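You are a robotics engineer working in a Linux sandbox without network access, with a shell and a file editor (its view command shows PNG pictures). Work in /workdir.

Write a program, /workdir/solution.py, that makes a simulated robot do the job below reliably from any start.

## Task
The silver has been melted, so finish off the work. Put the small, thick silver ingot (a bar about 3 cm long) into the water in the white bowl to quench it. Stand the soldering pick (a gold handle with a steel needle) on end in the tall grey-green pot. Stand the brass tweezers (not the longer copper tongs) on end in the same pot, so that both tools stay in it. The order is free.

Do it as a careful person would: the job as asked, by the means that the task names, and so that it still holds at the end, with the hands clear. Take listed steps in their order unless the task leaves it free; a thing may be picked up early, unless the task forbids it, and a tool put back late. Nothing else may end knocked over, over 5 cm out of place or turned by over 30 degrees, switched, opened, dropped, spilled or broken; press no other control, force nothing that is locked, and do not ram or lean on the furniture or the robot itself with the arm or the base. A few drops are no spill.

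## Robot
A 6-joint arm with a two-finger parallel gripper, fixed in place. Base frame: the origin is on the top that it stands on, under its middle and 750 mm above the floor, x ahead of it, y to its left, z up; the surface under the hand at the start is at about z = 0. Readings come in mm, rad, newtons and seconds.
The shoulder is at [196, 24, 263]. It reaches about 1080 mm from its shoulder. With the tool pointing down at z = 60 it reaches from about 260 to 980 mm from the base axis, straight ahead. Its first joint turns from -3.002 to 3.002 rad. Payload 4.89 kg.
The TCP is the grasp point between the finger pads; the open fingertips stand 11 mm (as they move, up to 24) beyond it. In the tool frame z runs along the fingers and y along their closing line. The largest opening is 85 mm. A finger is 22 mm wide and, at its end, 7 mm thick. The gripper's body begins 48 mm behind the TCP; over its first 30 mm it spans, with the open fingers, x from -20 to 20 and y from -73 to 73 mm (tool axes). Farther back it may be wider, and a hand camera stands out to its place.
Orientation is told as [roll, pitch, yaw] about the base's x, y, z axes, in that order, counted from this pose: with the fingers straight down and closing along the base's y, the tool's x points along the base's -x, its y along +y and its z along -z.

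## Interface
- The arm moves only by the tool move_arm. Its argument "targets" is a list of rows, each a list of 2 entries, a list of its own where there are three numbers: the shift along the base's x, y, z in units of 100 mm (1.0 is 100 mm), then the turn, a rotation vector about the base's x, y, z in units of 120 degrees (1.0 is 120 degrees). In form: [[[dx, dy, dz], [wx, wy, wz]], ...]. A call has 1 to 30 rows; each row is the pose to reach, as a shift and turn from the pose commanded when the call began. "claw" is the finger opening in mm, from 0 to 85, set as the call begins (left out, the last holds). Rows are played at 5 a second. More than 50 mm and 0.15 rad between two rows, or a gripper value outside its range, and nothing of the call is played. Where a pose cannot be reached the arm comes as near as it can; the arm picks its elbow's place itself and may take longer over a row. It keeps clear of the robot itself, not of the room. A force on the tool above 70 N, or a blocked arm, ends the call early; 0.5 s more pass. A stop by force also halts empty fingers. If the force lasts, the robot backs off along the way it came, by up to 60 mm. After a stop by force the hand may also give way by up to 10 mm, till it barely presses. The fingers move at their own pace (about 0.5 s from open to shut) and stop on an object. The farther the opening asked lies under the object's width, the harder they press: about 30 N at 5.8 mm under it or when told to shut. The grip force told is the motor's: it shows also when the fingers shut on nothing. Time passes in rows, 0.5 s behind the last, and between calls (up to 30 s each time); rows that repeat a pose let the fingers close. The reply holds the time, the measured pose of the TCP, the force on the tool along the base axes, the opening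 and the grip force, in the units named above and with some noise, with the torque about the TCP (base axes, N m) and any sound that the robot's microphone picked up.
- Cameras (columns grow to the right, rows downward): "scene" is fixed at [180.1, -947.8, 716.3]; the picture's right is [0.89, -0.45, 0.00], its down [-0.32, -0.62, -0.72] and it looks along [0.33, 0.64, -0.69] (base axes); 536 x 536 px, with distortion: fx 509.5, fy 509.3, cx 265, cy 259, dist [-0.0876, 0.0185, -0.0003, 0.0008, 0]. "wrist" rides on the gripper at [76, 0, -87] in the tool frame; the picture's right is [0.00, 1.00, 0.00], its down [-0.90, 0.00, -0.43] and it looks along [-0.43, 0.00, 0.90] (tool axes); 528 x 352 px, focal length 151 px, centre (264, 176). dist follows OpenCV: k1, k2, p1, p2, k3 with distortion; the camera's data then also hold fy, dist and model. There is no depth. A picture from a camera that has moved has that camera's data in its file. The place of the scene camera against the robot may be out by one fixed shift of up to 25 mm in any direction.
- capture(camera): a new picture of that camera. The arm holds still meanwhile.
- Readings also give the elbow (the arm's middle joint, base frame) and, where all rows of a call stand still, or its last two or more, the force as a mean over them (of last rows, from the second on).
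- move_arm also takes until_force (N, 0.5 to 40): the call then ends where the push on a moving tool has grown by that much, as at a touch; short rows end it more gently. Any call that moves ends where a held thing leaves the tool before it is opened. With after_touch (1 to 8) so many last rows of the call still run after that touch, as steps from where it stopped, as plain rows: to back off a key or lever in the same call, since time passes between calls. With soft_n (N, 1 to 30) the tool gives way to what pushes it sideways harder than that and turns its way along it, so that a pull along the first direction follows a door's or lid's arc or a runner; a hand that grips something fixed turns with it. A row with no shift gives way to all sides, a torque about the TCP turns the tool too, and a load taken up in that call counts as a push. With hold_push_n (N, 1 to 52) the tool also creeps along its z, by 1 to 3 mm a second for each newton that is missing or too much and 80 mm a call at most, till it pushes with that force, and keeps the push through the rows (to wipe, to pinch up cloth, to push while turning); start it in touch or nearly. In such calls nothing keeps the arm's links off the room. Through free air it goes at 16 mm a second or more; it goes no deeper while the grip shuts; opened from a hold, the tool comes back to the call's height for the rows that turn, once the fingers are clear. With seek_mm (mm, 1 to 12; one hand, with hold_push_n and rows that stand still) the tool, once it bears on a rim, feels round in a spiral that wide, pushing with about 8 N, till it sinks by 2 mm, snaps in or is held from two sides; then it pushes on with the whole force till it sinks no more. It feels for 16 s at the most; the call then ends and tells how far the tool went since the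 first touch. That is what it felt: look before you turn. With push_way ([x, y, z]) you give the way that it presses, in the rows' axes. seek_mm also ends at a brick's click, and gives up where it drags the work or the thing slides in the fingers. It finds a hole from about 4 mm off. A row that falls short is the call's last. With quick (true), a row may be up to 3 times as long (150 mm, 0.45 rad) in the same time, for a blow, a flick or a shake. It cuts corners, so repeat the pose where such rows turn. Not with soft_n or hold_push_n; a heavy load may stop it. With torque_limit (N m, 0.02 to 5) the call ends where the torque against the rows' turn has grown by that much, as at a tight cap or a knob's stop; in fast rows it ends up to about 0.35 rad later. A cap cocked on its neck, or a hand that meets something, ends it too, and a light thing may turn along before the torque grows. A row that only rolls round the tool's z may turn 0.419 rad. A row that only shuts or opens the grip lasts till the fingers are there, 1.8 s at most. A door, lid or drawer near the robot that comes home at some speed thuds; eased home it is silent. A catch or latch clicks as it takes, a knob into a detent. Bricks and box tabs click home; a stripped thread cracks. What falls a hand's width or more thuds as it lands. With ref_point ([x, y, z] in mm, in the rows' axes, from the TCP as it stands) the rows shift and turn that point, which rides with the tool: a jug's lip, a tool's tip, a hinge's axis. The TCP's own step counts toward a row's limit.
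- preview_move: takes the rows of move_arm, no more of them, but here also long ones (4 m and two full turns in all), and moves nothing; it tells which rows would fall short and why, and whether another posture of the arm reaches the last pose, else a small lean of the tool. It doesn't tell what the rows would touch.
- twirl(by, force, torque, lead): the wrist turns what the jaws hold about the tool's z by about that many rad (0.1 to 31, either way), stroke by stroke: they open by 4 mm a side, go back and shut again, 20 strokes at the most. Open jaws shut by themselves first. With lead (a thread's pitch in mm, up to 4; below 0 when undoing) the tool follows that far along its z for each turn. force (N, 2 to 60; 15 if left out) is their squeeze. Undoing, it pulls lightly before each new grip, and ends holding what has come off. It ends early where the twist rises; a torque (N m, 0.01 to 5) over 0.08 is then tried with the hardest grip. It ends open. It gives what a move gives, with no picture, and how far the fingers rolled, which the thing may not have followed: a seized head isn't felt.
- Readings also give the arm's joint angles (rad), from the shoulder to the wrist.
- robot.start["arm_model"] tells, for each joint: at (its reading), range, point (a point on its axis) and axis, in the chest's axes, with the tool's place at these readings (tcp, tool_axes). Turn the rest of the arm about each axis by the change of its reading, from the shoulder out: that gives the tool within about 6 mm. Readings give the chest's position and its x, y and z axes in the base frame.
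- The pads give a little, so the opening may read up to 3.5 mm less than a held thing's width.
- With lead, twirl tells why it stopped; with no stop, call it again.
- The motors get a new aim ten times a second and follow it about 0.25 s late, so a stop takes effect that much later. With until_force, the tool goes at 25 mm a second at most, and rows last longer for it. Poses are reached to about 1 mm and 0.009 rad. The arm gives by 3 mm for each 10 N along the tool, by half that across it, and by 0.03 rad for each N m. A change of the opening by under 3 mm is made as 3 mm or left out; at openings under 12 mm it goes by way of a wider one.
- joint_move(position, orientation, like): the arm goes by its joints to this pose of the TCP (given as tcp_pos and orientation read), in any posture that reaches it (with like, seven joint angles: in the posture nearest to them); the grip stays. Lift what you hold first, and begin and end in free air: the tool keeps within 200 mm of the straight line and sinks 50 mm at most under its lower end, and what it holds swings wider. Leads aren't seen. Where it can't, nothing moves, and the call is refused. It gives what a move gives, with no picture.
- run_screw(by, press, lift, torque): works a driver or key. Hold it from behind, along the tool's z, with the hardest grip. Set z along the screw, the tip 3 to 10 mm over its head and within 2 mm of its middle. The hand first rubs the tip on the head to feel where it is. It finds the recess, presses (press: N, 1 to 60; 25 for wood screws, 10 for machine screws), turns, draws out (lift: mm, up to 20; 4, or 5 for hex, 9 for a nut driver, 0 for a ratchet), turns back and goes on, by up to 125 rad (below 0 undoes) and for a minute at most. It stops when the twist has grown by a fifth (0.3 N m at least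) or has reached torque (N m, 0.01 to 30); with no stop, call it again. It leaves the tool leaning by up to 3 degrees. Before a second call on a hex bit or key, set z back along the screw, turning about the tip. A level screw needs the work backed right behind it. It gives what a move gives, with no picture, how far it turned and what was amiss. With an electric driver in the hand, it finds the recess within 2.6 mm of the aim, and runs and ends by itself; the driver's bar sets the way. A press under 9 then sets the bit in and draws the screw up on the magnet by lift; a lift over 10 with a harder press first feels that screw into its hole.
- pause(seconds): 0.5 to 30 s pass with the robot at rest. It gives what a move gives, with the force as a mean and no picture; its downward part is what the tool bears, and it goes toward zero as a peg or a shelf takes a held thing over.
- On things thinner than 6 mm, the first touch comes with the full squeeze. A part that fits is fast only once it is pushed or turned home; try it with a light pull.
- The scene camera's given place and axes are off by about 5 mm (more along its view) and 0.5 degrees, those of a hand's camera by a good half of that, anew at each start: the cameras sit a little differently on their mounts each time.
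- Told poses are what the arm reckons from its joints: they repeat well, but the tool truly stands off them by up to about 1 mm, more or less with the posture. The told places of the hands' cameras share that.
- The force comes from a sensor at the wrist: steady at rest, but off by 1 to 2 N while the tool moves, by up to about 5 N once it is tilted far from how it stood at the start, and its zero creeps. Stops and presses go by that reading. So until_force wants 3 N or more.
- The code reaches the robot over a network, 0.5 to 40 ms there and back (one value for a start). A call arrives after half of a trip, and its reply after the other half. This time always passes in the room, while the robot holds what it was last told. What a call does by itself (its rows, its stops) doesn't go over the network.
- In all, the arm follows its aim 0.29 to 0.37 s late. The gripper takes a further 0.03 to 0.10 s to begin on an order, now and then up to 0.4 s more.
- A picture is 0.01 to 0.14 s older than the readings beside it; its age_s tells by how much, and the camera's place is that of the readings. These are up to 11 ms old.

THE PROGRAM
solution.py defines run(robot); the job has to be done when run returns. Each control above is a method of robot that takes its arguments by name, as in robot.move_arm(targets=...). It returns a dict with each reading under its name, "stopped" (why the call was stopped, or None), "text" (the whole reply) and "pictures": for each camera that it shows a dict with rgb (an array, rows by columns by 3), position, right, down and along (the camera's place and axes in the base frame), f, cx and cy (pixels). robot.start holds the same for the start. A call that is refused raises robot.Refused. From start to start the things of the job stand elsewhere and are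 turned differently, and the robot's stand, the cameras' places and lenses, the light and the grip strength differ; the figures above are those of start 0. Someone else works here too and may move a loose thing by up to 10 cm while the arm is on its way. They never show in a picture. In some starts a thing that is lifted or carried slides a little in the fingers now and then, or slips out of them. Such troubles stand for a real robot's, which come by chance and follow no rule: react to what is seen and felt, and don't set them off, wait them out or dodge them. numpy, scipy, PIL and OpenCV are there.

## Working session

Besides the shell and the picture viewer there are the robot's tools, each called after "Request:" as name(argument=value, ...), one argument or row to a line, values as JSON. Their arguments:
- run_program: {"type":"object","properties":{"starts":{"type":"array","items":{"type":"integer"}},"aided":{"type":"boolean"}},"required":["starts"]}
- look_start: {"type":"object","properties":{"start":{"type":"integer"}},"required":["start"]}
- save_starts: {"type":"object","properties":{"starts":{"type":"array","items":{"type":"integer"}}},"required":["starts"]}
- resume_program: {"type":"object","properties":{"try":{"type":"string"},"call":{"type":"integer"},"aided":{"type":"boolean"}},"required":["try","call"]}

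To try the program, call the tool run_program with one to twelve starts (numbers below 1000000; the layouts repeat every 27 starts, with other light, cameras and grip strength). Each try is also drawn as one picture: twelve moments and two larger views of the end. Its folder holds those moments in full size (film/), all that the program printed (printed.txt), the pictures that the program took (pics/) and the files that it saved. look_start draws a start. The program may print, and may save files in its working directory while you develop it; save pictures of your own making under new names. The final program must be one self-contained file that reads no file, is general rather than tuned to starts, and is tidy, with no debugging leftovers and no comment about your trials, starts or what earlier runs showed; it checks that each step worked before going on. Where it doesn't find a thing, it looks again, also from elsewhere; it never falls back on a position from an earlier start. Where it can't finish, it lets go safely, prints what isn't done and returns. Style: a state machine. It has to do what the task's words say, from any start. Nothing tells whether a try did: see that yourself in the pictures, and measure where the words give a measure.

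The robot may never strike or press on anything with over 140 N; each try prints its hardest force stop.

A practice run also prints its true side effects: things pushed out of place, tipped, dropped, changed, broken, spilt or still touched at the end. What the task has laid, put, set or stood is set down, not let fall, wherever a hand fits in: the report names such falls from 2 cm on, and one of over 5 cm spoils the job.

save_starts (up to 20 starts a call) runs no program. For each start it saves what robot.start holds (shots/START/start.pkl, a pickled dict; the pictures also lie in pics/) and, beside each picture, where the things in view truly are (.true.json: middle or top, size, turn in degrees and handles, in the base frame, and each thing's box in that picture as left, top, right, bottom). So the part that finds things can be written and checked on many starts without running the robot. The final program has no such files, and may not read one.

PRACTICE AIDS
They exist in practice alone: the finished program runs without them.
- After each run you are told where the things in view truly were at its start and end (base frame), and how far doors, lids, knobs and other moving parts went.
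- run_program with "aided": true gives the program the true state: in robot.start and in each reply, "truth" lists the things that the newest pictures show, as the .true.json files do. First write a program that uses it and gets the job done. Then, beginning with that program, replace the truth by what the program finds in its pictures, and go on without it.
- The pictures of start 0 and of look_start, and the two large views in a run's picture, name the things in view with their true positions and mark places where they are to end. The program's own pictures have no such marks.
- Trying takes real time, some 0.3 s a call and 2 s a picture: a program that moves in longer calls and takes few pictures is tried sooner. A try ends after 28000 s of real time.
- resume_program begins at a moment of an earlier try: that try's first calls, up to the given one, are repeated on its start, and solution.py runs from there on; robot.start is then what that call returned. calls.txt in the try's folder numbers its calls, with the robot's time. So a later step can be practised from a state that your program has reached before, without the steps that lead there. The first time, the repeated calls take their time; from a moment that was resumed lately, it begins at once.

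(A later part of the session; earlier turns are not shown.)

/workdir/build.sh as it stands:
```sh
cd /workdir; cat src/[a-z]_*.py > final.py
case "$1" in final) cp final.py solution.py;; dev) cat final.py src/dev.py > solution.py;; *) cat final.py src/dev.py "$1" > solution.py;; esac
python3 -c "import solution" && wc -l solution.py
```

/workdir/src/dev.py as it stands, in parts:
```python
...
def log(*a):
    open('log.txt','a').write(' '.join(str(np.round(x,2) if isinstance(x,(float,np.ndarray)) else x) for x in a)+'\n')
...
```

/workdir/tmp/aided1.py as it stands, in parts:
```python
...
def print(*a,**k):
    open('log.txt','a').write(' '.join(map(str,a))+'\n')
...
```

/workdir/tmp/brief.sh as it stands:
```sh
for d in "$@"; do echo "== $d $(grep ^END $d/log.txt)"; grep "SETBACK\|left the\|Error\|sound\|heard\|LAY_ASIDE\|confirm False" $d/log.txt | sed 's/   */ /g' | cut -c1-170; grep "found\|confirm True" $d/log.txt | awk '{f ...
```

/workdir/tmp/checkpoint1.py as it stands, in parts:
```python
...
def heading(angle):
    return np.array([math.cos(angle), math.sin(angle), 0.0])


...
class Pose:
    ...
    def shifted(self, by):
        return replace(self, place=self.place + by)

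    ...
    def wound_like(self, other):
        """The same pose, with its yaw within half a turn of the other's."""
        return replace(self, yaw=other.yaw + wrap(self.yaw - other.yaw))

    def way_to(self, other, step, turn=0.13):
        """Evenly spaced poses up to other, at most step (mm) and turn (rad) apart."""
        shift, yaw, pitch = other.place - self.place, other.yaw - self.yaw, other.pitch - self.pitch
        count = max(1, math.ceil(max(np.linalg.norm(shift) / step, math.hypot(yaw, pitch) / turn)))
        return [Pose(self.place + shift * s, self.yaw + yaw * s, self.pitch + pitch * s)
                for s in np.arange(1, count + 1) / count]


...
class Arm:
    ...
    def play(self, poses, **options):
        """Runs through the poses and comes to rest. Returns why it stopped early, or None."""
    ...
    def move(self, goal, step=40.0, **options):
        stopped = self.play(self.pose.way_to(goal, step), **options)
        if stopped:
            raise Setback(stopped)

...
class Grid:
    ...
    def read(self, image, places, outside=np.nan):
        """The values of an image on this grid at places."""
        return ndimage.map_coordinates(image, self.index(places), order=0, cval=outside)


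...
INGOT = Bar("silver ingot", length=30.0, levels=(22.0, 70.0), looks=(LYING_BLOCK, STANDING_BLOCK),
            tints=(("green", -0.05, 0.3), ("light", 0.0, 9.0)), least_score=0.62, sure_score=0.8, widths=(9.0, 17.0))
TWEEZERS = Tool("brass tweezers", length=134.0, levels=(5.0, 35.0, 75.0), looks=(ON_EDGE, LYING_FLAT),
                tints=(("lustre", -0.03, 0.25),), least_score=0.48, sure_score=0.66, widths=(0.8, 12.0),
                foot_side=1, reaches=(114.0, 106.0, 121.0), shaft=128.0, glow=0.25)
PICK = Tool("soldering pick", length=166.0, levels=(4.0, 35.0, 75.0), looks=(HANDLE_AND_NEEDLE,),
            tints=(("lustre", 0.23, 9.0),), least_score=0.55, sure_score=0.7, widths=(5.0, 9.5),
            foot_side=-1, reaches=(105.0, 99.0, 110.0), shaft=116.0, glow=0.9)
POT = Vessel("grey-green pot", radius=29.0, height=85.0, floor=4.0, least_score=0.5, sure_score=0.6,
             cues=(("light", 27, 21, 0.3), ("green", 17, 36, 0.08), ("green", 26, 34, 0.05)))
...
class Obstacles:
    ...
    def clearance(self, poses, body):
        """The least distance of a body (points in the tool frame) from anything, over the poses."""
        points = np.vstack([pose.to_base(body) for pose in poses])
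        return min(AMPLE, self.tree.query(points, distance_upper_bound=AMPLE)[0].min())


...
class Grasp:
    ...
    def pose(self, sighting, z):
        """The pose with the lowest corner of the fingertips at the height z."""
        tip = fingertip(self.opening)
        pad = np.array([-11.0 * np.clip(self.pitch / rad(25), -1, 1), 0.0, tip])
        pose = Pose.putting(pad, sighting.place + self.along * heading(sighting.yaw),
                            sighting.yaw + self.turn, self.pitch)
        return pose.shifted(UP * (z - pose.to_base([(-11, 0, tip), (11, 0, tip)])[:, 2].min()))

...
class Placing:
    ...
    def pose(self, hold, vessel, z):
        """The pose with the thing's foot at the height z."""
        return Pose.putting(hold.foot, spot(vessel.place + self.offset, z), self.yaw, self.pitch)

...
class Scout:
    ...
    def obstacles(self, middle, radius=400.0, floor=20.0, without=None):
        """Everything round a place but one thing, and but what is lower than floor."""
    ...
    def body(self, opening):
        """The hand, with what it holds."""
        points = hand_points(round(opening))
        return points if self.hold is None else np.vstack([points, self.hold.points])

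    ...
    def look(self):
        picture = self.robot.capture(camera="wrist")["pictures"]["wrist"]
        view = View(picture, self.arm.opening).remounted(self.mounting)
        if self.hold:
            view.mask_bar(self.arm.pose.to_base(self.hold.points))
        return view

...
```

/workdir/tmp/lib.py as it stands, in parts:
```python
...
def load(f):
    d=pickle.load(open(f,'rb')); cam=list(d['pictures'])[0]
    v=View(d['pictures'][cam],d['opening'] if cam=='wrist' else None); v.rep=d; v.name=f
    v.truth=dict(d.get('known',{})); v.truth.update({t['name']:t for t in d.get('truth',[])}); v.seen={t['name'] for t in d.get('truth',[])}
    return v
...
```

```bash
cd /workdir && cat > tmp/sab1.py <<'E'

def sabotage(job,spy):
    import zlib
    rng=np.random.default_rng(zlib.crc32(spy.start['pictures']['scene']['rgb'].tobytes())+SEED)
    arm,sc=job.arm,job.scout
    # forced drops: once for each thing, at a random place of the carry
    plan={t.name:(int(rng.integers(0,4)),rng.uniform(0.1,1)) for t in (INGOT,TWEEZERS,PICK) if rng.random()<P_DROP}
    count={}
    real=spy.move_arm
    def move_arm(**k):
        h=sc.hold
        if h and h.thing.name in plan and 'until_force' not in k and 'claw' not in k:
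            n=count[h.thing.name]=count.get(h.thing.name,-1)+1
            which,frac=plan[h.thing.name]
            if n>=which or spy.tag.startswith('set_down'):
                del plan[h.thing.name]
                rows=k['targets'][:max(1,int(len(k['targets'])*frac))]
                real(targets=rows); z=[[[0,0,0],[0,0,0]]]
                real(targets=z*3,claw=h.width+10); rep=dict(real(targets=z*3,claw=0))
                rep['stopped']='stopped in row 1: the held thing left the tool'
                log('!! SETBACK (forced drop)',h.thing.name,rep['tcp_pos'],'op',rep['opening'])
                return rep
        return real(**k)
    spy.move_arm=move_arm
    if LOOKS:
        sd=job.set_down
        def set_down():
            h=sc.hold
            if h.thing is not INGOT:
                pot=sc.seen[POT]; over,ins=(job.placing.pose(h,pot,z).wound_like(arm.pose) for z in (112,70)); tag=spy.tag
                for name,shift in (('in',0),('out',46)):
                    by=shift*heading(over.yaw)
                    if shift and sc.obstacles(pot.place,without=POT).clearance([ins.shifted(by)],sc.body(h.width))<12: continue
                    arm.move(over.shifted(by)); hit=arm.play(arm.pose.way_to(ins.shifted(by),10.),until_force=4.0)
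                    if not hit:
                        spy.tag=name+'_'+h.thing.name.split()[1]; sc.look(); pickle.dump(pot.place,open(f'pot{spy.n-1}.pkl','wb'))
                    arm.move(over.shifted(by))
                spy.tag=tag
            return sd()
        job.set_down=set_down
E
(echo "SEED,P_DROP,LOOKS=1,0.7,True"; cat tmp/sab1.py) > tmp/sab.py; bash build.sh tmp/sab.py
```

```text
1481 solution.py
```

Request:
run_program(
  starts=[7,8,9,10,11,12,15,18],
  aided=true,
)

```text
start 7: the program ran to its end; ended at 538 s after 287 calls; force stops 0; side effects: ingot was dropped, not set down; silver ingot was let fall 7 cm into its place; picture: runs/015_start7/film.png
truly, at the start (base frame, mm): silver ingot middle [480.0, -640.0, 26.0], turned 0.0 degrees; quench bowl middle [648.0, -563.0, 23.0], turned 20.0 degrees; soldering pick middle [323.0, -516.0, 4.0], turned 133.0 degrees; brush pot middle [456.0, -416.0, 43.0], turned 170.0 degrees; brass tweezers middle [279.0, -510.0, 5.0], turned 136.0 degrees; third hand jaw middle [161.0, -370.0, 76.0], turned to -0.0 degrees (shut 0.0, open 10.0); soldering block middle [44.0, -542.0, 36.0], turned 21.0 degrees; soldering board middle [35.0, -499.0, 22.0], turned 0.0 degrees; third hand arm middle [199.0, -360.0, 69.0], turned to 0.0 degrees (shut -25.0, open 50.0); wire rack middle [23.0, -507.0, 7.0], turned 0.0 degrees; third hand swivel middle [229.0, -340.0, 68.0], turned to 0.0 degrees (shut -80.0, open 80.0); steel stake middle [-85.0, -612.0, 55.0], turned 0.0 degrees; clear pot middle [-43.0, -618.0, 39.0], turned 0.0 degrees; flux dish middle [0.0, -270.0, 10.0], turned 0.0 degrees; third hand stand middle [228.0, -340.0, 31.0], turned 0.0 degrees; brass tweezers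 arm middle [273.0, -511.0, 5.0], turned to -0.0 degrees (shut 0.0, open 4.0)
truly, at the end (base frame, mm): quench bowl middle [648.0, -563.0, 23.0], turned 20.0 degrees; soldering pick middle [468.0, -430.0, 82.0], turned -22.0 degrees; brush pot middle [456.0, -416.0, 43.0], turned 170.0 degrees; brass tweezers middle [467.0, -419.0, 64.0], turned 156.0 degrees; torch igniter button middle [575.0, -365.0, 147.0], slid to -0.0 (shut 0.0, open 5.0); torch gas knob middle [600.0, -365.0, 125.0], turned to 0.0 degrees (shut 0.0, open 120.0); brass tweezers arm middle [462.0, -418.0, 62.0], turned to 0.5 degrees (shut 0.0, open 4.0); butane blowtorch middle [559.0, -365.0, 72.0], turned 0.0 degrees; lilac case lid middle [403.0, -222.0, 72.0], turned to -0.0 degrees (shut 0.0, open 105.0); silver star plate middle [385.0, -480.0, 0.0], turned 0.0 degrees; lilac case middle [403.0, -222.0, 34.0], turned 0.0 degrees; silver star plate middle [356.0, -486.0, 0.0], turned 0.0 degrees; silver star plate middle [324.0, -464.0, 0.0], turned 0.0 degrees; wide silver ring middle [680.0, -390.0, 10.0], turned 0.0 degrees; third hand swivel middle [229.0, -340.0, 68.0], turned to 0.0 degrees (shut -80.0, open 80.0); narrow silver ring middle [680.0, -435.0, 7.0], turned 0.0 degrees
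truly, parts that move: third hand jaw turns from 0 (shut) to 10 (open) degrees: -0 at the start, -0 to -0 on the way, -0 at the end; third hand arm turns from -25 (shut) to 50 (open) degrees: 0 at the start, 0 to 0 on the way, 0 at the end; third hand swivel turns from -80 (shut) to 80 (open) degrees: 0 at the start, 0 to 0 on the way, 0 at the end; brass tweezers arm turns from 0 (shut) to 4 (open) degrees: -0 at the start, -0 to 0.6 on the way, 0.5 at the end; torch igniter button slides from 0 (shut) to 5 (open) mm: -0 at the start, -0 to -0 on the way, -0 at the end; torch gas knob turns from 0 (shut) to 120 (open) degrees: 0 at the start, 0 to 0 on the way, 0 at the end; vice jaw slides from 0 (shut) to 38 (open) mm: 0 at the start, 0 to 0 on the way, 0 at the end; vice crank turns from 0 (shut) to 3420 (open) degrees: 0 at the start, 0 to 0 on the way, 0 at the end

start 8: the program ran to its end; ended at 640 s after 369 calls; force stops 0; side effects: none; picture: runs/015_start8/film.png
truly, at the start (base frame, mm): silver ingot middle [480.0, -640.0, 26.0], turned 0.0 degrees; quench bowl middle [632.0, -636.0, 23.0], turned -150.0 degrees; soldering pick middle [323.0, -516.0, 4.0], turned 133.0 degrees; brush pot middle [316.0, -380.0, 43.0], turned -27.0 degrees; brass tweezers middle [279.0, -510.0, 5.0], turned 136.0 degrees; third hand jaw middle [161.0, -370.0, 76.0], turned to -0.0 degrees (shut 0.0, open 10.0); third hand arm middle [199.0, -360.0, 69.0], turned to 0.0 degrees (shut -25.0, open 50.0); brass tweezers arm middle [273.0, -511.0, 5.0], turned to -0.0 degrees (shut 0.0, open 4.0); long silver offcut middle [269.0, -570.0, 0.0], turned 0.0 degrees; third hand swivel middle [229.0, -340.0, 68.0], turned to 0.0 degrees (shut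 -80.0, open 80.0); soldering block middle [44.0, -542.0, 36.0], turned 21.0 degrees; silver star plate middle [324.0, -464.0, 0.0], turned 0.0 degrees; silver star plate middle [356.0, -486.0, 0.0], turned 0.0 degrees; soldering board middle [35.0, -499.0, 22.0], turned 0.0 degrees; silver star plate middle [385.0, -480.0, 0.0], turned 0.0 degrees; third hand stand middle [228.0, -340.0, 31.0], turned 0.0 degrees
truly, at the end (base frame, mm): quench bowl middle [632.0, -636.0, 23.0], turned -151.0 degrees; soldering pick middle [298.0, -370.0, 84.0], turned 148.0 degrees; brush pot middle [316.0, -380.0, 43.0], turned -27.0 degrees; brass tweezers middle [403.0, -503.0, 5.0], turned 57.0 degrees; third hand swivel middle [229.0, -340.0, 68.0], turned to 0.0 degrees (shut -80.0, open 80.0); third hand arm middle [199.0, -360.0, 69.0], turned to 0.0 degrees (shut -25.0, open 50.0); third hand jaw middle [161.0, -370.0, 76.0], turned to -0.0 degrees (shut 0.0, open 10.0); third hand stand middle [228.0, -340.0, 31.0], turned 0.0 degrees; silver star plate middle [324.0, -461.0, 0.0], turned 5.0 degrees; silver star plate middle [356.0, -486.0, 0.0], turned 0.0 degrees; lilac case lid middle [403.0, -222.0, 72.0], turned to -0.0 degrees (shut 0.0, open 105.0); steel heat shield middle [255.0, -239.0, 35.0], turned 0.0 degrees; silver star plate middle [385.0, -480.0, 0.0], turned 0.0 degrees; brass tweezers arm middle [401.0, -497.0, 5.0], turned to -0.0 degrees (shut 0.0, open 4.0); long silver offcut middle [269.0, -570.0, 0.0], turned 0.0 degrees; torch igniter button middle [575.0, -365.0, 147.0], slid to -0.0 (shut 0.0, open 5.0)
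truly, parts that move: third hand jaw turns from 0 (shut) to 10 (open) degrees: -0 at the start, -0 to -0 on the way, -0 at the end; third hand arm turns from -25 (shut) to 50 (open) degrees: 0 at the start, 0 to 0 on the way, 0 at the end; brass tweezers arm turns from 0 (shut) to 4 (open) degrees: -0 at the start, -0 to 3.6 on the way, -0 at the end; third hand swivel turns from -80 (shut) to 80 (open) degrees: 0 at the start, 0 to 0 on the way, 0 at the end; torch igniter button slides from 0 (shut) to 5 (open) mm: -0 at the start, -0 to -0 on the way, -0 at the end; torch gas knob turns from 0 (shut) to 120 (open) degrees: 0 at the start, 0 to 0 on the way, 0 at the end; lilac case lid turns from 0 (shut) to 105 (open) degrees: -0 at the start, -0 to -0 on the way, -0 at the end; first long silver wire bend turns from 0 (shut) to 80 (open) degrees: -0 at the start, -0 to -0 on the way, -0 at the end
Not done: the brass tweezers into the grey-green pot (the brass tweezers didn't come down on the floor of the grey-green pot).

start 9: the program ran to its end; ended at 274 s after 161 calls; force stops 0; side effects: none; picture: runs/015_start9/film.png
truly, at the start (base frame, mm): silver ingot middle [480.0, -640.0, 26.0], turned 0.0 degrees; quench bowl middle [624.0, -640.0, 23.0], turned 161.0 degrees; soldering pick middle [323.0, -516.0, 4.0], turned 133.0 degrees; brush pot middle [419.0, -433.0, 43.0], turned -176.0 degrees; brass tweezers middle [279.0, -510.0, 5.0], turned 136.0 degrees; steel stake middle [-85.0, -612.0, 55.0], turned 0.0 degrees; clear pot middle [-43.0, -618.0, 39.0], turned 0.0 degrees; soldering block middle [44.0, -542.0, 36.0], turned 21.0 degrees; soldering board middle [35.0, -499.0, 22.0], turned 0.0 degrees; wire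 rack middle [23.0, -507.0, 7.0], turned 0.0 degrees; third hand jaw middle [161.0, -370.0, 76.0], turned to -0.0 degrees (shut 0.0, open 10.0); long silver offcut middle [269.0, -570.0, 0.0], turned 0.0 degrees; third hand arm middle [199.0, -360.0, 69.0], turned to 0.0 degrees (shut -25.0, open 50.0); brass tweezers arm middle [273.0, -511.0, 5.0], turned to -0.0 degrees (shut 0.0, open 4.0); copper tongs middle [-239.0, -555.0, 6.0], turned 90.0 degrees; third hand swivel middle [229.0, -340.0, 68.0], turned to 0.0 degrees (shut -80.0, open 80.0)
truly, at the end (base frame, mm): quench bowl middle [624.0, -640.0, 23.0], turned 161.0 degrees; soldering pick middle [435.0, -445.0, 83.0], turned -63.0 degrees; brush pot middle [419.0, -433.0, 43.0], turned -176.0 degrees; brass tweezers middle [423.0, -439.0, 64.0], turned 128.0 degrees; torch igniter button middle [575.0, -365.0, 147.0], slid to -0.0 (shut 0.0, open 5.0); brass tweezers arm middle [419.0, -440.0, 60.0], turned to -0.0 degrees (shut 0.0, open 4.0); torch gas knob middle [600.0, -365.0, 125.0], turned to 0.0 degrees (shut 0.0, open 120.0); butane blowtorch middle [559.0, -365.0, 72.0], turned 0.0 degrees; silver star plate middle [385.0, -480.0, 0.0], turned 0.0 degrees; silver star plate middle [356.0, -486.0, 0.0], turned 0.0 degrees; silver star plate middle [324.0, -464.0, 0.0], turned 0.0 degrees; lilac case lid middle [403.0, -222.0, 72.0], turned to -0.0 degrees (shut 0.0, open 105.0); third hand swivel middle [229.0, -340.0, 68.0], turned to 0.0 degrees (shut -80.0, open 80.0); charcoal block middle [480.0, -640.0, 10.0], turned 0.0 degrees; lilac case middle [403.0, -222.0, 34.0], turned 0.0 degrees; third hand arm middle [199.0, -360.0, 69.0], turned to 0.0 degrees (shut -25.0, open 50.0)
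truly, parts that move: third hand jaw turns from 0 (shut) to 10 (open) degrees: -0 at the start, -0 to -0 on the way, -0 at the end; third hand arm turns from -25 (shut) to 50 (open) degrees: 0 at the start, 0 to 0 on the way, 0 at the end; brass tweezers arm turns from 0 (shut) to 4 (open) degrees: -0 at the start, -0 to 0.1 on the way, -0 at the end; third hand swivel turns from -80 (shut) to 80 (open) degrees: 0 at the start, 0 to 0 on the way, 0 at the end; torch igniter button slides from 0 (shut) to 5 (open) mm: -0 at the start, -0 to -0 on the way, -0 at the end; torch gas knob turns from 0 (shut) to 120 (open) degrees: 0 at the start, 0 to 0 on the way, 0 at the end; lilac case lid turns from 0 (shut) to 105 (open) degrees: -0 at the start, -0 to -0 on the way, -0 at the end; third silver bezel strip bend turns from 0 (shut) to 80 (open) degrees: 0 at the start, 0 to 0 on the way, 0 at the end

start 10: the program ran to its end; ended at 342 s after 206 calls; force stops 0; side effects: none; picture: runs/015_start10/film.png
truly, at the start (base frame, mm): silver ingot middle [430.0, -640.0, 26.0], turned 0.0 degrees; quench bowl middle [570.0, -624.0, 23.0], turned 163.0 degrees; soldering pick middle [273.0, -516.0, 4.0], turned 133.0 degrees; brush pot middle [390.0, -395.0, 43.0], turned -141.0 degrees; brass tweezers middle [229.0, -510.0, 5.0], turned 136.0 degrees; torch igniter button middle [525.0, -365.0, 147.0], slid to -0.0 (shut 0.0, open 5.0); lilac case lid middle [353.0, -222.0, 72.0], turned to -0.0 degrees (shut 0.0, open 105.0); third hand swivel middle [179.0, -340.0, 68.0], turned to 0.0 degrees (shut -80.0, open 80.0); third hand arm middle [149.0, -360.0, 69.0], turned to 0.0 degrees (shut -25.0, open 50.0); torch gas knob middle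 [550.0, -365.0, 125.0], turned to 0.0 degrees (shut 0.0, open 120.0); third hand jaw middle [111.0, -370.0, 76.0], turned to -0.0 degrees (shut 0.0, open 10.0); steel heat shield middle [205.0, -239.0, 35.0], turned 0.0 degrees; lilac case middle [353.0, -222.0, 34.0], turned 0.0 degrees; butane blowtorch middle [509.0, -365.0, 72.0], turned 0.0 degrees; third hand stand middle [178.0, -340.0, 31.0], turned 0.0 degrees; silver star plate middle [274.0, -464.0, 0.0], turned 0.0 degrees
truly, at the end (base frame, mm): quench bowl middle [570.0, -624.0, 23.0], turned 163.0 degrees; soldering pick middle [380.0, -385.0, 86.0], turned 75.0 degrees; brush pot middle [390.0, -395.0, 43.0], turned -141.0 degrees; brass tweezers middle [400.0, -392.0, 64.0], turned 155.0 degrees; brass tweezers arm middle [396.0, -395.0, 61.0], turned to 0.0 degrees (shut 0.0, open 4.0); torch igniter button middle [525.0, -365.0, 147.0], slid to -0.0 (shut 0.0, open 5.0); torch gas knob middle [550.0, -365.0, 125.0], turned to 0.0 degrees (shut 0.0, open 120.0); butane blowtorch middle [509.0, -365.0, 72.0], turned 0.0 degrees; silver star plate middle [335.0, -480.0, 0.0], turned 0.0 degrees; silver star plate middle [306.0, -486.0, 0.0], turned 0.0 degrees; lilac case lid middle [353.0, -222.0, 72.0], turned to -0.0 degrees (shut 0.0, open 105.0); silver star plate middle [274.0, -464.0, 0.0], turned 0.0 degrees; third hand swivel middle [179.0, -340.0, 68.0], turned to 0.0 degrees (shut -80.0, open 80.0); third hand arm middle [149.0, -360.0, 69.0], turned to 0.0 degrees (shut -25.0, open 50.0); lilac case middle [353.0, -222.0, 34.0], turned 0.0 degrees; fourth silver bezel strip bend middle [309.0, -592.0, 2.0], turned to 0.0 degrees (shut 0.0, open 80.0)
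truly, parts that move: torch igniter button slides from 0 (shut) to 5 (open) mm: -0 at the start, -0 to -0 on the way, -0 at the end; lilac case lid turns from 0 (shut) to 105 (open) degrees: -0 at the start, -0 to -0 on the way, -0 at the end; third hand swivel turns from -80 (shut) to 80 (open) degrees: 0 at the start, 0 to 0 on the way, 0 at the end; third hand arm turns from -25 (shut) to 50 (open) degrees: 0 at the start, 0 to 0 on the way, 0 at the end; torch gas knob turns from 0 (shut) to 120 (open) degrees: 0 at the start, 0 to 0 on the way, 0 at the end; third hand jaw turns from 0 (shut) to 10 (open) degrees: -0 at the start, -0 to -0 on the way, -0 at the end; fourth silver bezel strip bend turns from 0 (shut) to 80 (open) degrees: 0 at the start, 0 to 0 on the way, 0 at the end; brass tweezers arm turns from 0 (shut) to 4 (open) degrees: -0 at the start, -0 to 2.5 on the way, 0 at the end

start 11: the program ran to its end; ended at 364 s after 213 calls; force stops 0; side effects: none; picture: runs/015_start11/film.png
truly, at the start (base frame, mm): silver ingot middle [480.0, -640.0, 26.0], turned 0.0 degrees; quench bowl middle [613.0, -613.0, 23.0], turned -28.0 degrees; soldering pick middle [323.0, -516.0, 4.0], turned 133.0 degrees; brush pot middle [460.0, -445.0, 43.0], turned -99.0 degrees; brass tweezers middle [279.0, -510.0, 5.0], turned 136.0 degrees; third hand jaw middle [161.0, -370.0, 76.0], turned to -0.0 degrees (shut 0.0, open 10.0); soldering block middle [44.0, -542.0, 36.0], turned 21.0 degrees; soldering board middle [35.0, -499.0, 22.0], turned 0.0 degrees; third hand arm middle [199.0, -360.0, 69.0], turned to 0.0 degrees (shut -25.0, open 50.0); wire rack middle [23.0, -507.0, 7.0], turned 0.0 degrees; steel stake middle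 [-85.0, -612.0, 55.0], turned 0.0 degrees; clear pot middle [-43.0, -618.0, 39.0], turned 0.0 degrees; third hand swivel middle [229.0, -340.0, 68.0], turned to 0.0 degrees (shut -80.0, open 80.0); flux dish middle [0.0, -270.0, 10.0], turned 0.0 degrees; third hand stand middle [228.0, -340.0, 31.0], turned 0.0 degrees
truly, at the end (base frame, mm): quench bowl middle [613.0, -613.0, 23.0], turned -28.0 degrees; soldering pick middle [474.0, -458.0, 82.0], turned -16.0 degrees; brush pot middle [460.0, -445.0, 43.0], turned -99.0 degrees; brass tweezers middle [468.0, -446.0, 63.0], turned 156.0 degrees; torch igniter button middle [575.0, -365.0, 147.0], slid to -0.0 (shut 0.0, open 5.0); torch gas knob middle [600.0, -365.0, 125.0], turned to 0.0 degrees (shut 0.0, open 120.0); brass tweezers arm middle [465.0, -449.0, 60.0], turned to -0.0 degrees (shut 0.0, open 4.0); butane blowtorch middle [559.0, -365.0, 72.0], turned 0.0 degrees; lilac case lid middle [403.0, -222.0, 72.0], turned to -0.0 degrees (shut 0.0, open 105.0); silver star plate middle [385.0, -480.0, 0.0], turned 0.0 degrees; silver star plate middle [356.0, -486.0, 0.0], turned 0.0 degrees; silver star plate middle [324.0, -464.0, 0.0], turned 0.0 degrees; lilac case middle [403.0, -222.0, 34.0], turned 0.0 degrees; wide silver ring middle [680.0, -390.0, 10.0], turned 0.0 degrees; narrow silver ring middle [680.0, -435.0, 7.0], turned 0.0 degrees; third hand swivel middle [229.0, -340.0, 68.0], turned to 0.0 degrees (shut -80.0, open 80.0)
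truly, parts that move: third hand jaw turns from 0 (shut) to 10 (open) degrees: -0 at the start, -0 to -0 on the way, -0 at the end; third hand arm turns from -25 (shut) to 50 (open) degrees: 0 at the start, 0 to 0 on the way, 0 at the end; third hand swivel turns from -80 (shut) to 80 (open) degrees: 0 at the start, 0 to 0 on the way, 0 at the end; torch igniter button slides from 0 (shut) to 5 (open) mm: -0 at the start, -0 to -0 on the way, -0 at the end; torch gas knob turns from 0 (shut) to 120 (open) degrees: 0 at the start, 0 to 0 on the way, 0 at the end; lilac case lid turns from 0 (shut) to 105 (open) degrees: -0 at the start, -0 to -0 on the way, -0 at the end; fourth silver bezel strip bend turns from 0 (shut) to 80 (open) degrees: 0 at the start, 0 to 0 on the way, 0 at the end; third silver bezel strip bend turns from 0 (shut) to 80 (open) degrees: 0 at the start, 0 to 0 on the way, 0 at the end

start 12: the program ran to its end; ended at 556 s after 324 calls; force stops 0; side effects: stone blue tipped; stone pink was pushed out of place; stone red was pushed out of place; wire short was pushed out of place; picture: runs/015_start12/film.png
truly, at the start (base frame, mm): silver ingot middle [480.0, -640.0, 26.0], turned 0.0 degrees; quench bowl middle [654.0, -634.0, 23.0], turned -83.0 degrees; soldering pick middle [323.0, -516.0, 4.0], turned 133.0 degrees; brush pot middle [489.0, -479.0, 43.0], turned 27.0 degrees; brass tweezers middle [279.0, -510.0, 5.0], turned 136.0 degrees; third hand jaw middle [161.0, -370.0, 76.0], turned to -0.0 degrees (shut 0.0, open 10.0); third hand arm middle [199.0, -360.0, 69.0], turned to 0.0 degrees (shut -25.0, open 50.0); third hand swivel middle [229.0, -340.0, 68.0], turned to 0.0 degrees (shut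 -80.0, open 80.0); soldering block middle [44.0, -542.0, 36.0], turned 21.0 degrees; soldering board middle [35.0, -499.0, 22.0], turned 0.0 degrees; wire rack middle [23.0, -507.0, 7.0], turned 0.0 degrees; third hand stand middle [228.0, -340.0, 31.0], turned 0.0 degrees; brass tweezers arm middle [273.0, -511.0, 5.0], turned to -0.0 degrees (shut 0.0, open 4.0); clear pot middle [-43.0, -618.0, 39.0], turned 0.0 degrees; steel stake middle [-85.0, -612.0, 55.0], turned 0.0 degrees; flux dish middle [0.0, -270.0, 10.0], turned 0.0 degrees
truly, at the end (base frame, mm): quench bowl middle [654.0, -634.0, 23.0], turned -83.0 degrees; soldering pick middle [509.0, -480.0, 83.0], turned -37.0 degrees; brush pot middle [489.0, -479.0, 43.0], turned 27.0 degrees; brass tweezers middle [495.0, -485.0, 63.0], turned 159.0 degrees; torch igniter button middle [575.0, -365.0, 147.0], slid to -0.0 (shut 0.0, open 5.0); torch gas knob middle [600.0, -365.0, 125.0], turned to 0.0 degrees (shut 0.0, open 120.0); brass tweezers arm middle [495.0, -480.0, 60.0], turned to -0.0 degrees (shut 0.0, open 4.0); butane blowtorch middle [559.0, -365.0, 72.0], turned 0.0 degrees; silver star plate middle [385.0, -478.0, 0.0], turned -2.0 degrees; narrow silver ring middle [680.0, -435.0, 7.0], turned 0.0 degrees; wide silver ring middle [680.0, -390.0, 10.0], turned 0.0 degrees; silver star plate middle [356.0, -486.0, 0.0], turned 0.0 degrees; charcoal block middle [480.0, -640.0, 10.0], turned 0.0 degrees; blackened silver ring middle [712.0, -440.0, 8.0], turned 0.0 degrees; lilac case lid middle [403.0, -222.0, 72.0], turned to -0.0 degrees (shut 0.0, open 105.0); silver star plate middle [323.0, -461.0, 0.0], turned 1.0 degrees
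truly, parts that move: third hand jaw turns from 0 (shut) to 10 (open) degrees: -0 at the start, -0 to -0 on the way, -0 at the end; third hand arm turns from -25 (shut) to 50 (open) degrees: 0 at the start, 0 to 0 on the way, 0 at the end; third hand swivel turns from -80 (shut) to 80 (open) degrees: 0 at the start, 0 to 0 on the way, 0 at the end; brass tweezers arm turns from 0 (shut) to 4 (open) degrees: -0 at the start, -0 to 3.6 on the way, -0 at the end; torch igniter button slides from 0 (shut) to 5 (open) mm: -0 at the start, -0 to -0 on the way, -0 at the end; torch gas knob turns from 0 (shut) to 120 (open) degrees: 0 at the start, 0 to 0 on the way, 0 at the end; lilac case lid turns from 0 (shut) to 105 (open) degrees: -0 at the start, -0 to -0 on the way, -0 at the end; first silver bezel strip bend turns from 0 (shut) to 80 (open) degrees: 0 at the start, 0 to 0 on the way, 0 at the end

start 15: the program ran to its end; ended at 1037 s after 461 calls; force stops 0; side effects: none; picture: runs/015_start15/film.png
truly, at the start (base frame, mm): silver ingot middle [430.0, -640.0, 26.0], turned 0.0 degrees; quench bowl middle [605.0, -583.0, 23.0], turned -46.0 degrees; soldering pick middle [273.0, -516.0, 4.0], turned 133.0 degrees; brush pot middle [332.0, -389.0, 43.0], turned 110.0 degrees; brass tweezers middle [229.0, -510.0, 5.0], turned 136.0 degrees; steel stake middle [-135.0, -612.0, 55.0], turned 0.0 degrees; clear pot middle [-93.0, -618.0, 39.0], turned 0.0 degrees; soldering block middle [-6.0, -542.0, 36.0], turned 21.0 degrees; wire rack middle [-27.0, -507.0, 7.0], turned 0.0 degrees; soldering board middle [-15.0, -499.0, 22.0], turned 0.0 degrees; copper tongs middle [-289.0, -555.0, 6.0], turned 90.0 degrees; copper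 tongs arm middle [-304.0, -549.0, 6.0], turned to -0.0 degrees (shut 0.0, open 9.0); pickle pot lid middle [-415.0, -540.0, 125.0], turned 0.0 degrees; pickle pot dial middle [-415.0, -623.0, 33.0], turned to 0.0 degrees (shut 0.0, open 90.0)
truly, at the end (base frame, mm): quench bowl middle [605.0, -583.0, 23.0], turned -47.0 degrees; soldering pick middle [274.0, -515.0, 4.0], turned 133.0 degrees; brush pot middle [332.0, -389.0, 43.0], turned 110.0 degrees; brass tweezers middle [244.0, -496.0, 5.0], turned 134.0 degrees; third hand jaw middle [111.0, -370.0, 76.0], turned to -0.0 degrees (shut 0.0, open 10.0); soldering board middle [-15.0, -499.0, 22.0], turned 0.0 degrees; soldering block middle [-6.0, -542.0, 36.0], turned 21.0 degrees; wire rack middle [-27.0, -507.0, 7.0], turned 0.0 degrees; third hand arm middle [149.0, -360.0, 69.0], turned to 0.0 degrees (shut -25.0, open 50.0); third hand swivel middle [179.0, -340.0, 68.0], turned to 0.0 degrees (shut -80.0, open 80.0); flux dish middle [-50.0, -270.0, 10.0], turned 0.0 degrees; clear pot middle [-93.0, -618.0, 39.0], turned 0.0 degrees; steel stake middle [-135.0, -612.0, 55.0], turned 0.0 degrees; third hand stand middle [178.0, -340.0, 31.0], turned 0.0 degrees; flux brush middle [-39.0, -184.0, 3.0], turned 4.0 degrees; brass tweezers arm middle [241.0, -493.0, 1.0], turned to 0.0 degrees (shut 0.0, open 4.0)
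truly, parts that move: copper tongs arm turns from 0 (shut) to 9 (open) degrees: -0 at the start, -0 to -0 on the way, -0 at the end; pickle pot dial turns from 0 (shut) to 90 (open) degrees: 0 at the start, 0 to 0 on the way, 0 at the end; torch igniter button slides from 0 (shut) to 5 (open) mm: -0 at the start, -0 to -0 on the way, -0 at the end; torch gas knob turns from 0 (shut) to 120 (open) degrees: 0 at the start, 0 to 0 on the way, 0 at the end; lilac case lid turns from 0 (shut) to 105 (open) degrees: -0 at the start, -0 to -0 on the way, -0 at the end; third hand swivel turns from -80 (shut) to 80 (open) degrees: 0 at the start, 0 to 0 on the way, 0 at the end; third hand arm turns from -25 (shut) to 50 (open) degrees: 0 at the start, 0 to 0 on the way, 0 at the end; brass tweezers arm turns from 0 (shut) to 4 (open) degrees: -0 at the start, -0 to 1.8 on the way, 0 at the end
Not done: the brass tweezers into the grey-green pot (a pose was out of reach).
Not done: the soldering pick into the grey-green pot (a pose was out of reach).

start 18: the program ran to its end; ended at 291 s after 172 calls; force stops 0; side effects: none; picture: runs/015_start18/film.png
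truly, at the start (base frame, mm): silver ingot middle [480.0, -640.0, 26.0], turned 0.0 degrees; quench bowl middle [562.0, -534.0, 23.0], turned 17.0 degrees; soldering pick middle [323.0, -516.0, 4.0], turned 133.0 degrees; brush pot middle [324.0, -352.0, 43.0], turned -94.0 degrees; brass tweezers middle [279.0, -510.0, 5.0], turned 136.0 degrees; soldering block middle [44.0, -542.0, 36.0], turned 21.0 degrees; third hand jaw middle [161.0, -370.0, 76.0], turned to -0.0 degrees (shut 0.0, open 10.0); soldering board middle [35.0, -499.0, 22.0], turned 0.0 degrees; third hand arm middle [199.0, -360.0, 69.0], turned to 0.0 degrees (shut -25.0, open 50.0); clear pot middle [-43.0, -618.0, 39.0], turned 0.0 degrees; long silver offcut middle [269.0, -570.0, 0.0], turned 0.0 degrees; wire rack middle [23.0, -507.0, 7.0], turned 0.0 degrees; short silver offcut middle [272.0, -556.0, 0.0], turned 0.0 degrees; brass tweezers arm middle [273.0, -511.0, 5.0], turned to -0.0 degrees (shut 0.0, open 4.0); third hand swivel middle [229.0, -340.0, 68.0], turned to 0.0 degrees (shut -80.0, open 80.0); steel stake middle [-85.0, -612.0, 55.0], turned 0.0 degrees
truly, at the end (base frame, mm): quench bowl middle [562.0, -534.0, 23.0], turned 17.0 degrees; soldering pick middle [344.0, -356.0, 84.0], turned 8.0 degrees; brush pot middle [324.0, -352.0, 43.0], turned -94.0 degrees; brass tweezers middle [332.0, -348.0, 63.0], turned 179.0 degrees; third hand swivel middle [229.0, -340.0, 68.0], turned to 0.0 degrees (shut -80.0, open 80.0); lilac case lid middle [403.0, -222.0, 72.0], turned to -0.0 degrees (shut 0.0, open 105.0); third hand arm middle [199.0, -360.0, 69.0], turned to 0.0 degrees (shut -25.0, open 50.0); steel heat shield middle [255.0, -239.0, 35.0], turned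 0.0 degrees; third hand jaw middle [161.0, -370.0, 76.0], turned to -0.0 degrees (shut 0.0, open 10.0); lilac case middle [403.0, -222.0, 34.0], turned 0.0 degrees; third hand stand middle [228.0, -340.0, 31.0], turned 0.0 degrees; torch igniter button middle [575.0, -365.0, 147.0], slid to -0.0 (shut 0.0, open 5.0); silver star plate middle [324.0, -464.0, 0.0], turned 0.0 degrees; torch gas knob middle [600.0, -365.0, 125.0], turned to 0.0 degrees (shut 0.0, open 120.0); silver star plate middle [356.0, -486.0, 0.0], turned 0.0 degrees; silver star plate middle [385.0, -480.0, 0.0], turned 0.0 degrees
truly, parts that move: third hand jaw turns from 0 (shut) to 10 (open) degrees: -0 at the start, -0 to -0 on the way, -0 at the end; third hand arm turns from -25 (shut) to 50 (open) degrees: 0 at the start, 0 to 0 on the way, 0 at the end; brass tweezers arm turns from 0 (shut) to 4 (open) degrees: -0 at the start, -0 to 2.1 on the way, -0 at the end; third hand swivel turns from -80 (shut) to 80 (open) degrees: 0 at the start, 0 to 0 on the way, 0 at the end; torch igniter button slides from 0 (shut) to 5 (open) mm: -0 at the start, -0 to -0 on the way, -0 at the end; torch gas knob turns from 0 (shut) to 120 (open) degrees: 0 at the start, 0 to 0 on the way, 0 at the end; lilac case lid turns from 0 (shut) to 105 (open) degrees: -0 at the start, -0 to -0 on the way, -0 at the end; third silver bezel strip bend turns from 0 (shut) to 80 (open) degrees: 0 at the start, 0 to 0 on the way, 0 at the end
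```

```bash
cd /workdir; bash tmp/brief.sh runs/015*
```

```text
== runs/015_start10 END [(True, 1), (True, 1), (True, 0)] t 341.9 calls 206 pics 54 cpu 69
!! SETBACK (forced drop) silver ingot [430.9, -638.6, 66.1] op 0.0
!! SETBACK TAKE it slipped out of the fingers -> FIND_THING
!! SETBACK (forced drop) brass tweezers [265.9, -545.5, 37.9] op 0.0
!! SETBACK TAKE it slipped out of the fingers -> FIND_THING
 confirm True [ 387.1 -396.05 85. ] 0.5 err al 2.9 ac -1.0 z 42
   clear 30 30 30 30 30 30 30 8
== runs/015_start11 END [(True, 2), (True, 2), (True, 0)] t 363.6 calls 213 pics 56 cpu 87
!! SETBACK (forced drop) silver ingot [481.5, -639.6, 55.6] op 0.0
!! SETBACK TAKE it slipped out of the fingers -> FIND_THING
 stop 47 89.5 stopped in row 3: the held thing left the tool; the commanded pose is [] [481.3, -639.1, 135.3] F [0.3, -0.3, -0.3] op 0.0
!! SETBACK FIND_THING it slipped out of the fingers -> FIND_THING
 stop 114 197.4 ['heard: thud, thud'] [456.4, -441.8, 232.2] F [0.5, -0.7, 0.1] op 12.0
!! SETBACK (forced drop) brass tweezers [456.4, -441.8, 232.2] op 0.0
!! SETBACK CARRY it slipped out of the fingers -> CHECK
 confirm True [ 457.58 -444.09 85. ] 0.61 err al -0.5 ac -2.5 z 42
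   clear 30 30 30 30 30 24 30 30 10
== runs/015_start12 END [(True, 1), (True, 5), (True, 2)] t 555.6 calls 324 pics 89 cpu 170
!! SETBACK (forced drop) silver ingot [475.0, -640.3, 65.1] op 0.0
!! SETBACK TAKE it slipped out of the fingers -> FIND_THING
 stop 111 176.7 ['heard: thud'] [373.0, -522.3, 135.1] F [0.6, 1.8, -0.4] op 12.0
!! SETBACK (forced drop) brass tweezers [373.0, -522.3, 135.1] op 0.0
!! SETBACK CARRY it slipped out of the fingers -> FIND_THING
 stop 181 334.4 stopped in row 4: the held thing left the tool; the commanded pose is [] [422.6, -511.2, 170.7] F [0.0, 2.2, -0.8] op 0.0
!! SETBACK CARRY it slipped out of the fingers -> CHECK
LAY_ASIDE brass tweezers call 206 t 372.3 pic 60
 stop 207 374.2 stopped in row 2: the held thing left the tool; the commanded pose is [] [389.7, -473.2, 84.5] F [0.3, 0.2, 0.0] op 0.0
!! SETBACK LAY_ASIDE it slipped out of the fingers -> CHECK
!! SETBACK (forced drop) soldering pick [345.7, -496.3, 118.7] op 0.0
!! SETBACK CARRY it slipped out of the fingers -> CHECK
 confirm True [ 652.26 -631.52 46. ] 0.6 err al -2.7 ac -1.4 z 23
 confirm True [ 304.68 -518.73 5. ] 0.55 err al 0.1 ac -2.1 z 0 turn -1.1
 confirm True [ 370.32 -469.69 5. ] 0.59 err al -4.5 ac 1.0 z 3 turn -0.9
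 confirm True [ 362.77 -498.54 5. ] 0.57 err al -2.2 ac -2.2 z 0 turn -0.3
 confirm True [ 487.26 -477.02 85. ] 0.61 err al -0.7 ac 2.6 z 42
   clear 30 30 29 30 30 30 30 23 30 8 30 30 10 30 10
== runs/015_start15 END [(True, 0), (False, 10), (False, 11)] t 1036.9 calls 461 pics 157 cpu 594
!! SETBACK (forced drop) brass tweezers [265.3, -545.6, 57.0] op 0.0
!! SETBACK TAKE it slipped out of the fingers -> FIND_THING
!! SETBACK FIND_THING a pose was out of reach -> FIND_THING
!! SETBACK FIND_THING a pose was out of reach -> FIND_THING
!! SETBACK FIND_THING a pose was out of reach -> FIND_THING
!! SETBACK FIND_THING a pose was out of reach -> FIND_THING
!! SETBACK FIND_THING a pose was out of reach -> FIND_THING
!! SETBACK FIND_THING a pose was out of reach -> FIND_THING
!! SETBACK FIND_THING a pose was out of reach -> FIND_THING
!! SETBACK FIND_THING a pose was out of reach -> FIND_THING
!! SETBACK FIND_THING a pose was out of reach -> CHOOSE
!! SETBACK FIND_THING a pose was out of reach -> FIND_THING
!! SETBACK FIND_THING a pose was out of reach -> FIND_THING
!! SETBACK FIND_THING a pose was out of reach -> FIND_THING
!! SETBACK FIND_THING a pose was out of reach -> FIND_THING
!! SETBACK FIND_THING a pose was out of reach -> FIND_THING
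!! SETBACK FIND_THING a pose was out of reach -> FIND_THING
!! SETBACK FIND_THING a pose was out of reach -> FIND_THING
!! SETBACK FIND_THING a pose was out of reach -> FIND_THING
!! SETBACK FIND_THING a pose was out of reach -> FIND_THING
!! SETBACK FIND_THING a pose was out of reach -> CHOOSE
!! SETBACK LEAVE a pose was out of reach -> END
 confirm True [ 603.08 -584.27 46. ] 0.61 err al -0.4 ac -2.3 z 23
   clear 30 30 30
== runs/015_start18 END [(True, 1), (True, 0), (True, 0)] t 290.6 calls 172 pics 45 cpu 64
!! SETBACK (forced drop) silver ingot [480.9, -637.8, 74.9] op 0.0
!! SETBACK TAKE it slipped out of the fingers -> FIND_THING
 confirm True [ 321.89 -350.32 85. ] 0.61 err al -1.5 ac -2.2 z 42
   clear 30 30 27 30 30 30 9
== runs/015_start7 END [(True, 1), (True, 7), (True, 0)] t 538.5 calls 287 pics 81 cpu 180
!! SETBACK (forced drop) silver ingot [644.1, -563.6, 97.4] op 0.0
!! SETBACK CARRY it slipped out of the fingers -> CHECK
!! SETBACK (forced drop) brass tweezers [317.0, -546.7, 84.3] op 0.0
!! SETBACK CARRY it slipped out of the fingers -> FIND_THING
 confirm False [ 302.68 -490.5 5. ] 0.72 err al -6.7 ac -1.6 z -5 turn 179.5
!! SETBACK TAKE the brass tweezers wasn't where it had been seen -> FIND_THING
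 confirm False [ 294.96 -487.86 5. ] 0.73 err al 1.4 ac -0.6 z -5 turn -0.1
!! SETBACK TAKE the brass tweezers wasn't where it had been seen -> FIND_THING
 confirm False [ 294.61 -486.94 5. ] 0.72 err al 2.2 ac -1.2 z -5 turn -0.1
!! SETBACK TAKE the fingers didn't shut on the brass tweezers -> FIND_THING
 confirm False [ 295.1 -485.76 5. ] 0.72 err al 2.7 ac -1.2 z -4 turn -0.4
!! SETBACK TAKE the brass tweezers wasn't where it had been seen -> FIND_THING
 confirm False [ 295.21 -485.68 5. ] 0.72 err al 2.6 ac -1.3 z -4 turn -0.4
!! SETBACK TAKE the fingers didn't shut on the brass tweezers -> FIND_THING
 confirm False [ 296.32 -484.87 5. ] 0.71 err al 1.5 ac -1.6 z -4 turn -1.2
!! SETBACK TAKE the brass tweezers wasn't where it had been seen -> FIND_THING
 confirm False [ 295.54 -484.26 5. ] 0.72 err al 2.5 ac -1.8 z -4 turn -0.5
 confirm True [ 452.32 -413.45 85. ] 0.61 err al 4.1 ac -1.9 z 42
   clear 30 30 30 22 6 30 30 30 30 30 30 30 30 9
== runs/015_start8 END [(True, 1), (False, 10), (True, 0)] t 640.2 calls 369 pics 96 cpu 95
!! SETBACK (forced drop) silver ingot [479.8, -639.4, 85.8] op 0.0
!! SETBACK CARRY it slipped out of the fingers -> FIND_THING
 stop 122 203.1 ['heard: thud'] [312.7, -475.5, 148.1] F [0.0, 0.2, 1.0] op 11.9
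!! SETBACK (forced drop) brass tweezers [312.7, -475.5, 148.1] op 0.0
!! SETBACK CARRY it slipped out of the fingers -> CHECK
!! SETBACK SET_DOWN the brass tweezers didn't come down on the floor of the grey-green pot -> FIND_VESSEL
!! SETBACK SET_DOWN the brass tweezers didn't come down on the floor of the grey-green pot -> FIND_VESSEL
!! SETBACK SET_DOWN the brass tweezers didn't come down on the floor of the grey-green pot -> FIND_VESSEL
!! SETBACK SET_DOWN the brass tweezers didn't come down on the floor of the grey-green pot -> FIND_VESSEL
!! SETBACK SET_DOWN the brass tweezers didn't come down on the floor of the grey-green pot -> FIND_VESSEL
!! SETBACK SET_DOWN the brass tweezers didn't come down on the floor of the grey-green pot -> FIND_VESSEL
!! SETBACK SET_DOWN the brass tweezers didn't come down on the floor of the grey-green pot -> FIND_VESSEL
!! SETBACK SET_DOWN the brass tweezers didn't come down on the floor of the grey-green pot -> LAY_ASIDE
LAY_ASIDE brass tweezers call 319 t 559.5 pic 86
 confirm True [ 629.79 -635.47 46. ] 0.56 err al 1.6 ac -1.6 z 23
 found brass tweezers [ 279.29 -440.34 5. ] 0.61 err al -0.0 ac 1.5 z -3 turn -0.3
 confirm True [ 253.66 -425.95 5. ] 0.49 err al 29.4 ac 1.4 z -3 turn 1.1
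   clear 30 23 30 30 30 30 30 30 30 30 30 30 30 30 30 30 18 30
== runs/015_start9 END [(True, 0), (True, 0), (True, 0)] t 274.0 calls 161 pics 45 cpu 68
 confirm True [ 623.56 -639.79 46. ] 0.53 err al 0.5 ac -0.1 z 23
   clear 30 30 30 30 30 9
```

```bash
cd /workdir && grep -A14 "forced drop" runs/015_start15/log.txt | cut -c1-330 | sed 's/   */ /g' | head -16; grep -n "out of" runs/015_start15/log.txt | head -2 | cut -c1-100; python3 - <<'E'
exec(open('/workdir/tmp/lib.py').read())
d='runs/015_start15'
fs=sorted(glob.glob(d+'/c*.pkl'),key=lambda f:int(os.path.basename(f)[1:].split('_')[0]))
for f in fs[26:100:3]:
    r=pickle.load(open(f,'rb')); print(f[17:22],np.round(r['pictures']['wrist']['position']),r.get('joint angles'),[ (t['centre'],t['yaw'],t['tilt']) for t in r.get('truth',[]) if t['name']=='brass tweezers'])
E
tail -3 runs/015_start15/calls.txt | cut -c1-300
```

```text
!! SETBACK (forced drop) brass tweezers [265.3, -545.6, 57.0] op 0.0
!! SETBACK TAKE it slipped out of the fingers -> FIND_THING
FIND_THING brass tweezers call 93 t 170.9 pic 27
 moved brass tweezers [229.0, -510.0, 5.0] -> [244.0, -496.0, 5.0] 134.0 90
 stop 183 386.6 ["out of reach, approached as far as the arm can: row 2 (row 2: the arm would meet the robot's body; short by 39.0 mm and 0.0 rad)"] [64.0, -276.3, 214.4] F [0.8, 0.8, 0.5] op 84.8
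!! SETBACK FIND_THING a pose was out of reach -> FIND_THING
FIND_THING brass tweezers call 183 t 386.6 pic 60
 stop 272 595.7 ["out of reach, approached as far as the arm can: row 2 (row 2: the arm would meet the robot's body; short by 39.0 mm and 0.0 rad)"] [64.0, -276.3, 214.4] F [1.0, 0.8, 0.7] op 84.8
!! SETBACK FIND_THING a pose was out of reach -> FIND_THING
FIND_THING brass tweezers call 272 t 595.7 pic 93
 stop 353 778.1 ["out of reach, approached as far as the arm can: row 2 (row 2: the arm would meet the robot's body; short by 38.0 mm and 0.0 rad)"] [63.9, -276.9, 214.7] F [1.3, 0.9, 0.5] op 84.8
!! SETBACK FIND_THING a pose was out of reach -> FIND_THING
FIND_THING brass tweezers call 353 t 778.1 pic 123
 stop 445 989.0 ["out of reach, approached as far as the arm can: row 2 (row 2: the arm would meet the robot's body; short by 23.0 mm and 0.0 rad)"] [-10.0, -423.2, 188.6] F [0.4, 0.0, 0.4] op 84.8
!! SETBACK FIND_THING a pose was out of reach -> FIND_THING
32:!! SETBACK TAKE it slipped out of the fingers -> FIND_THING
35:   stop 183 386.6  ["out of reach, approached as far as the arm can: row 2 (row 2: the arm would 
c26_w [ 254. -538.  182.] None [([229.0, -510.0, 5.0], 136.0, 0)]
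c29_w [ 182. -501.  285.] None [([244.0, -496.0, 5.0], 134.0, 90)]
c32_w [ 228. -395.  285.] None [([244.0, -496.0, 5.0], 134.0, 90)]
c35_w [ 230. -662.  286.] None [([244.0, -496.0, 5.0], 134.0, 90)]
c38_w [ 326. -528.  285.] None [([244.0, -496.0, 5.0], 134.0, 90)]
c41_w [  72. -446.  285.] None [([244.0, -496.0, 5.0], 134.0, 90)]
c44_w [  73. -610.  285.] None [([244.0, -496.0, 5.0], 134.0, 90)]
c47_w [  13. -524.  285.] None [([244.0, -496.0, 5.0], 134.0, 90)]
c50_w [ 506. -528.  285.] None [([244.0, -496.0, 5.0], 134.0, 90)]
c53_w [ 431. -322.  285.] None [([244.0, -496.0, 5.0], 134.0, 90)]
c56_w [ 242. -214.  285.] None [([244.0, -496.0, 5.0], 134.0, 90)]
c59_w [  35. -200.  285.] None [([244.0, -496.0, 5.0], 134.0, 90)]
c62_w [ 187. -529.  285.] None [([244.0, -496.0, 5.0], 134.0, 90)]
c65_w [ 230. -395.  285.] None [([244.0, -496.0, 5.0], 134.0, 90)]
c68_w [ 230. -661.  285.] None [([244.0, -496.0, 5.0], 134.0, 90)]
c71_w [ 326. -528.  285.] None [([244.0, -496.0, 5.0], 134.0, 90)]
c74_w [  73. -446.  285.] None [([244.0, -496.0, 5.0], 134.0, 90)]
c77_w [  73. -610.  285.] None [([244.0, -496.0, 5.0], 134.0, 90)]
c80_w [  14. -526.  285.] None [([244.0, -496.0, 5.0], 134.0, 90)]
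c83_w [ 506. -529.  285.] None [([244.0, -496.0, 5.0], 134.0, 90)]
c86_w [ 432. -323.  285.] None [([244.0, -496.0, 5.0], 134.0, 90)]
c89_w [ 242. -213.  285.] None [([244.0, -496.0, 5.0], 134.0, 90)]
c92_w [  34. -200.  286.] None [([244.0, -496.0, 5.0], 134.0, 90)]
c95_w [ 187. -529.  285.] None [([244.0, -496.0, 5.0], 134.0, 90)]
c98_w [ 230. -397.  285.] None [([244.0, -496.0, 5.0], 134.0, 90)]
459 1032.5 s move_arm
460 1035.9 s move_arm
461 1036.9 s move_arm
```

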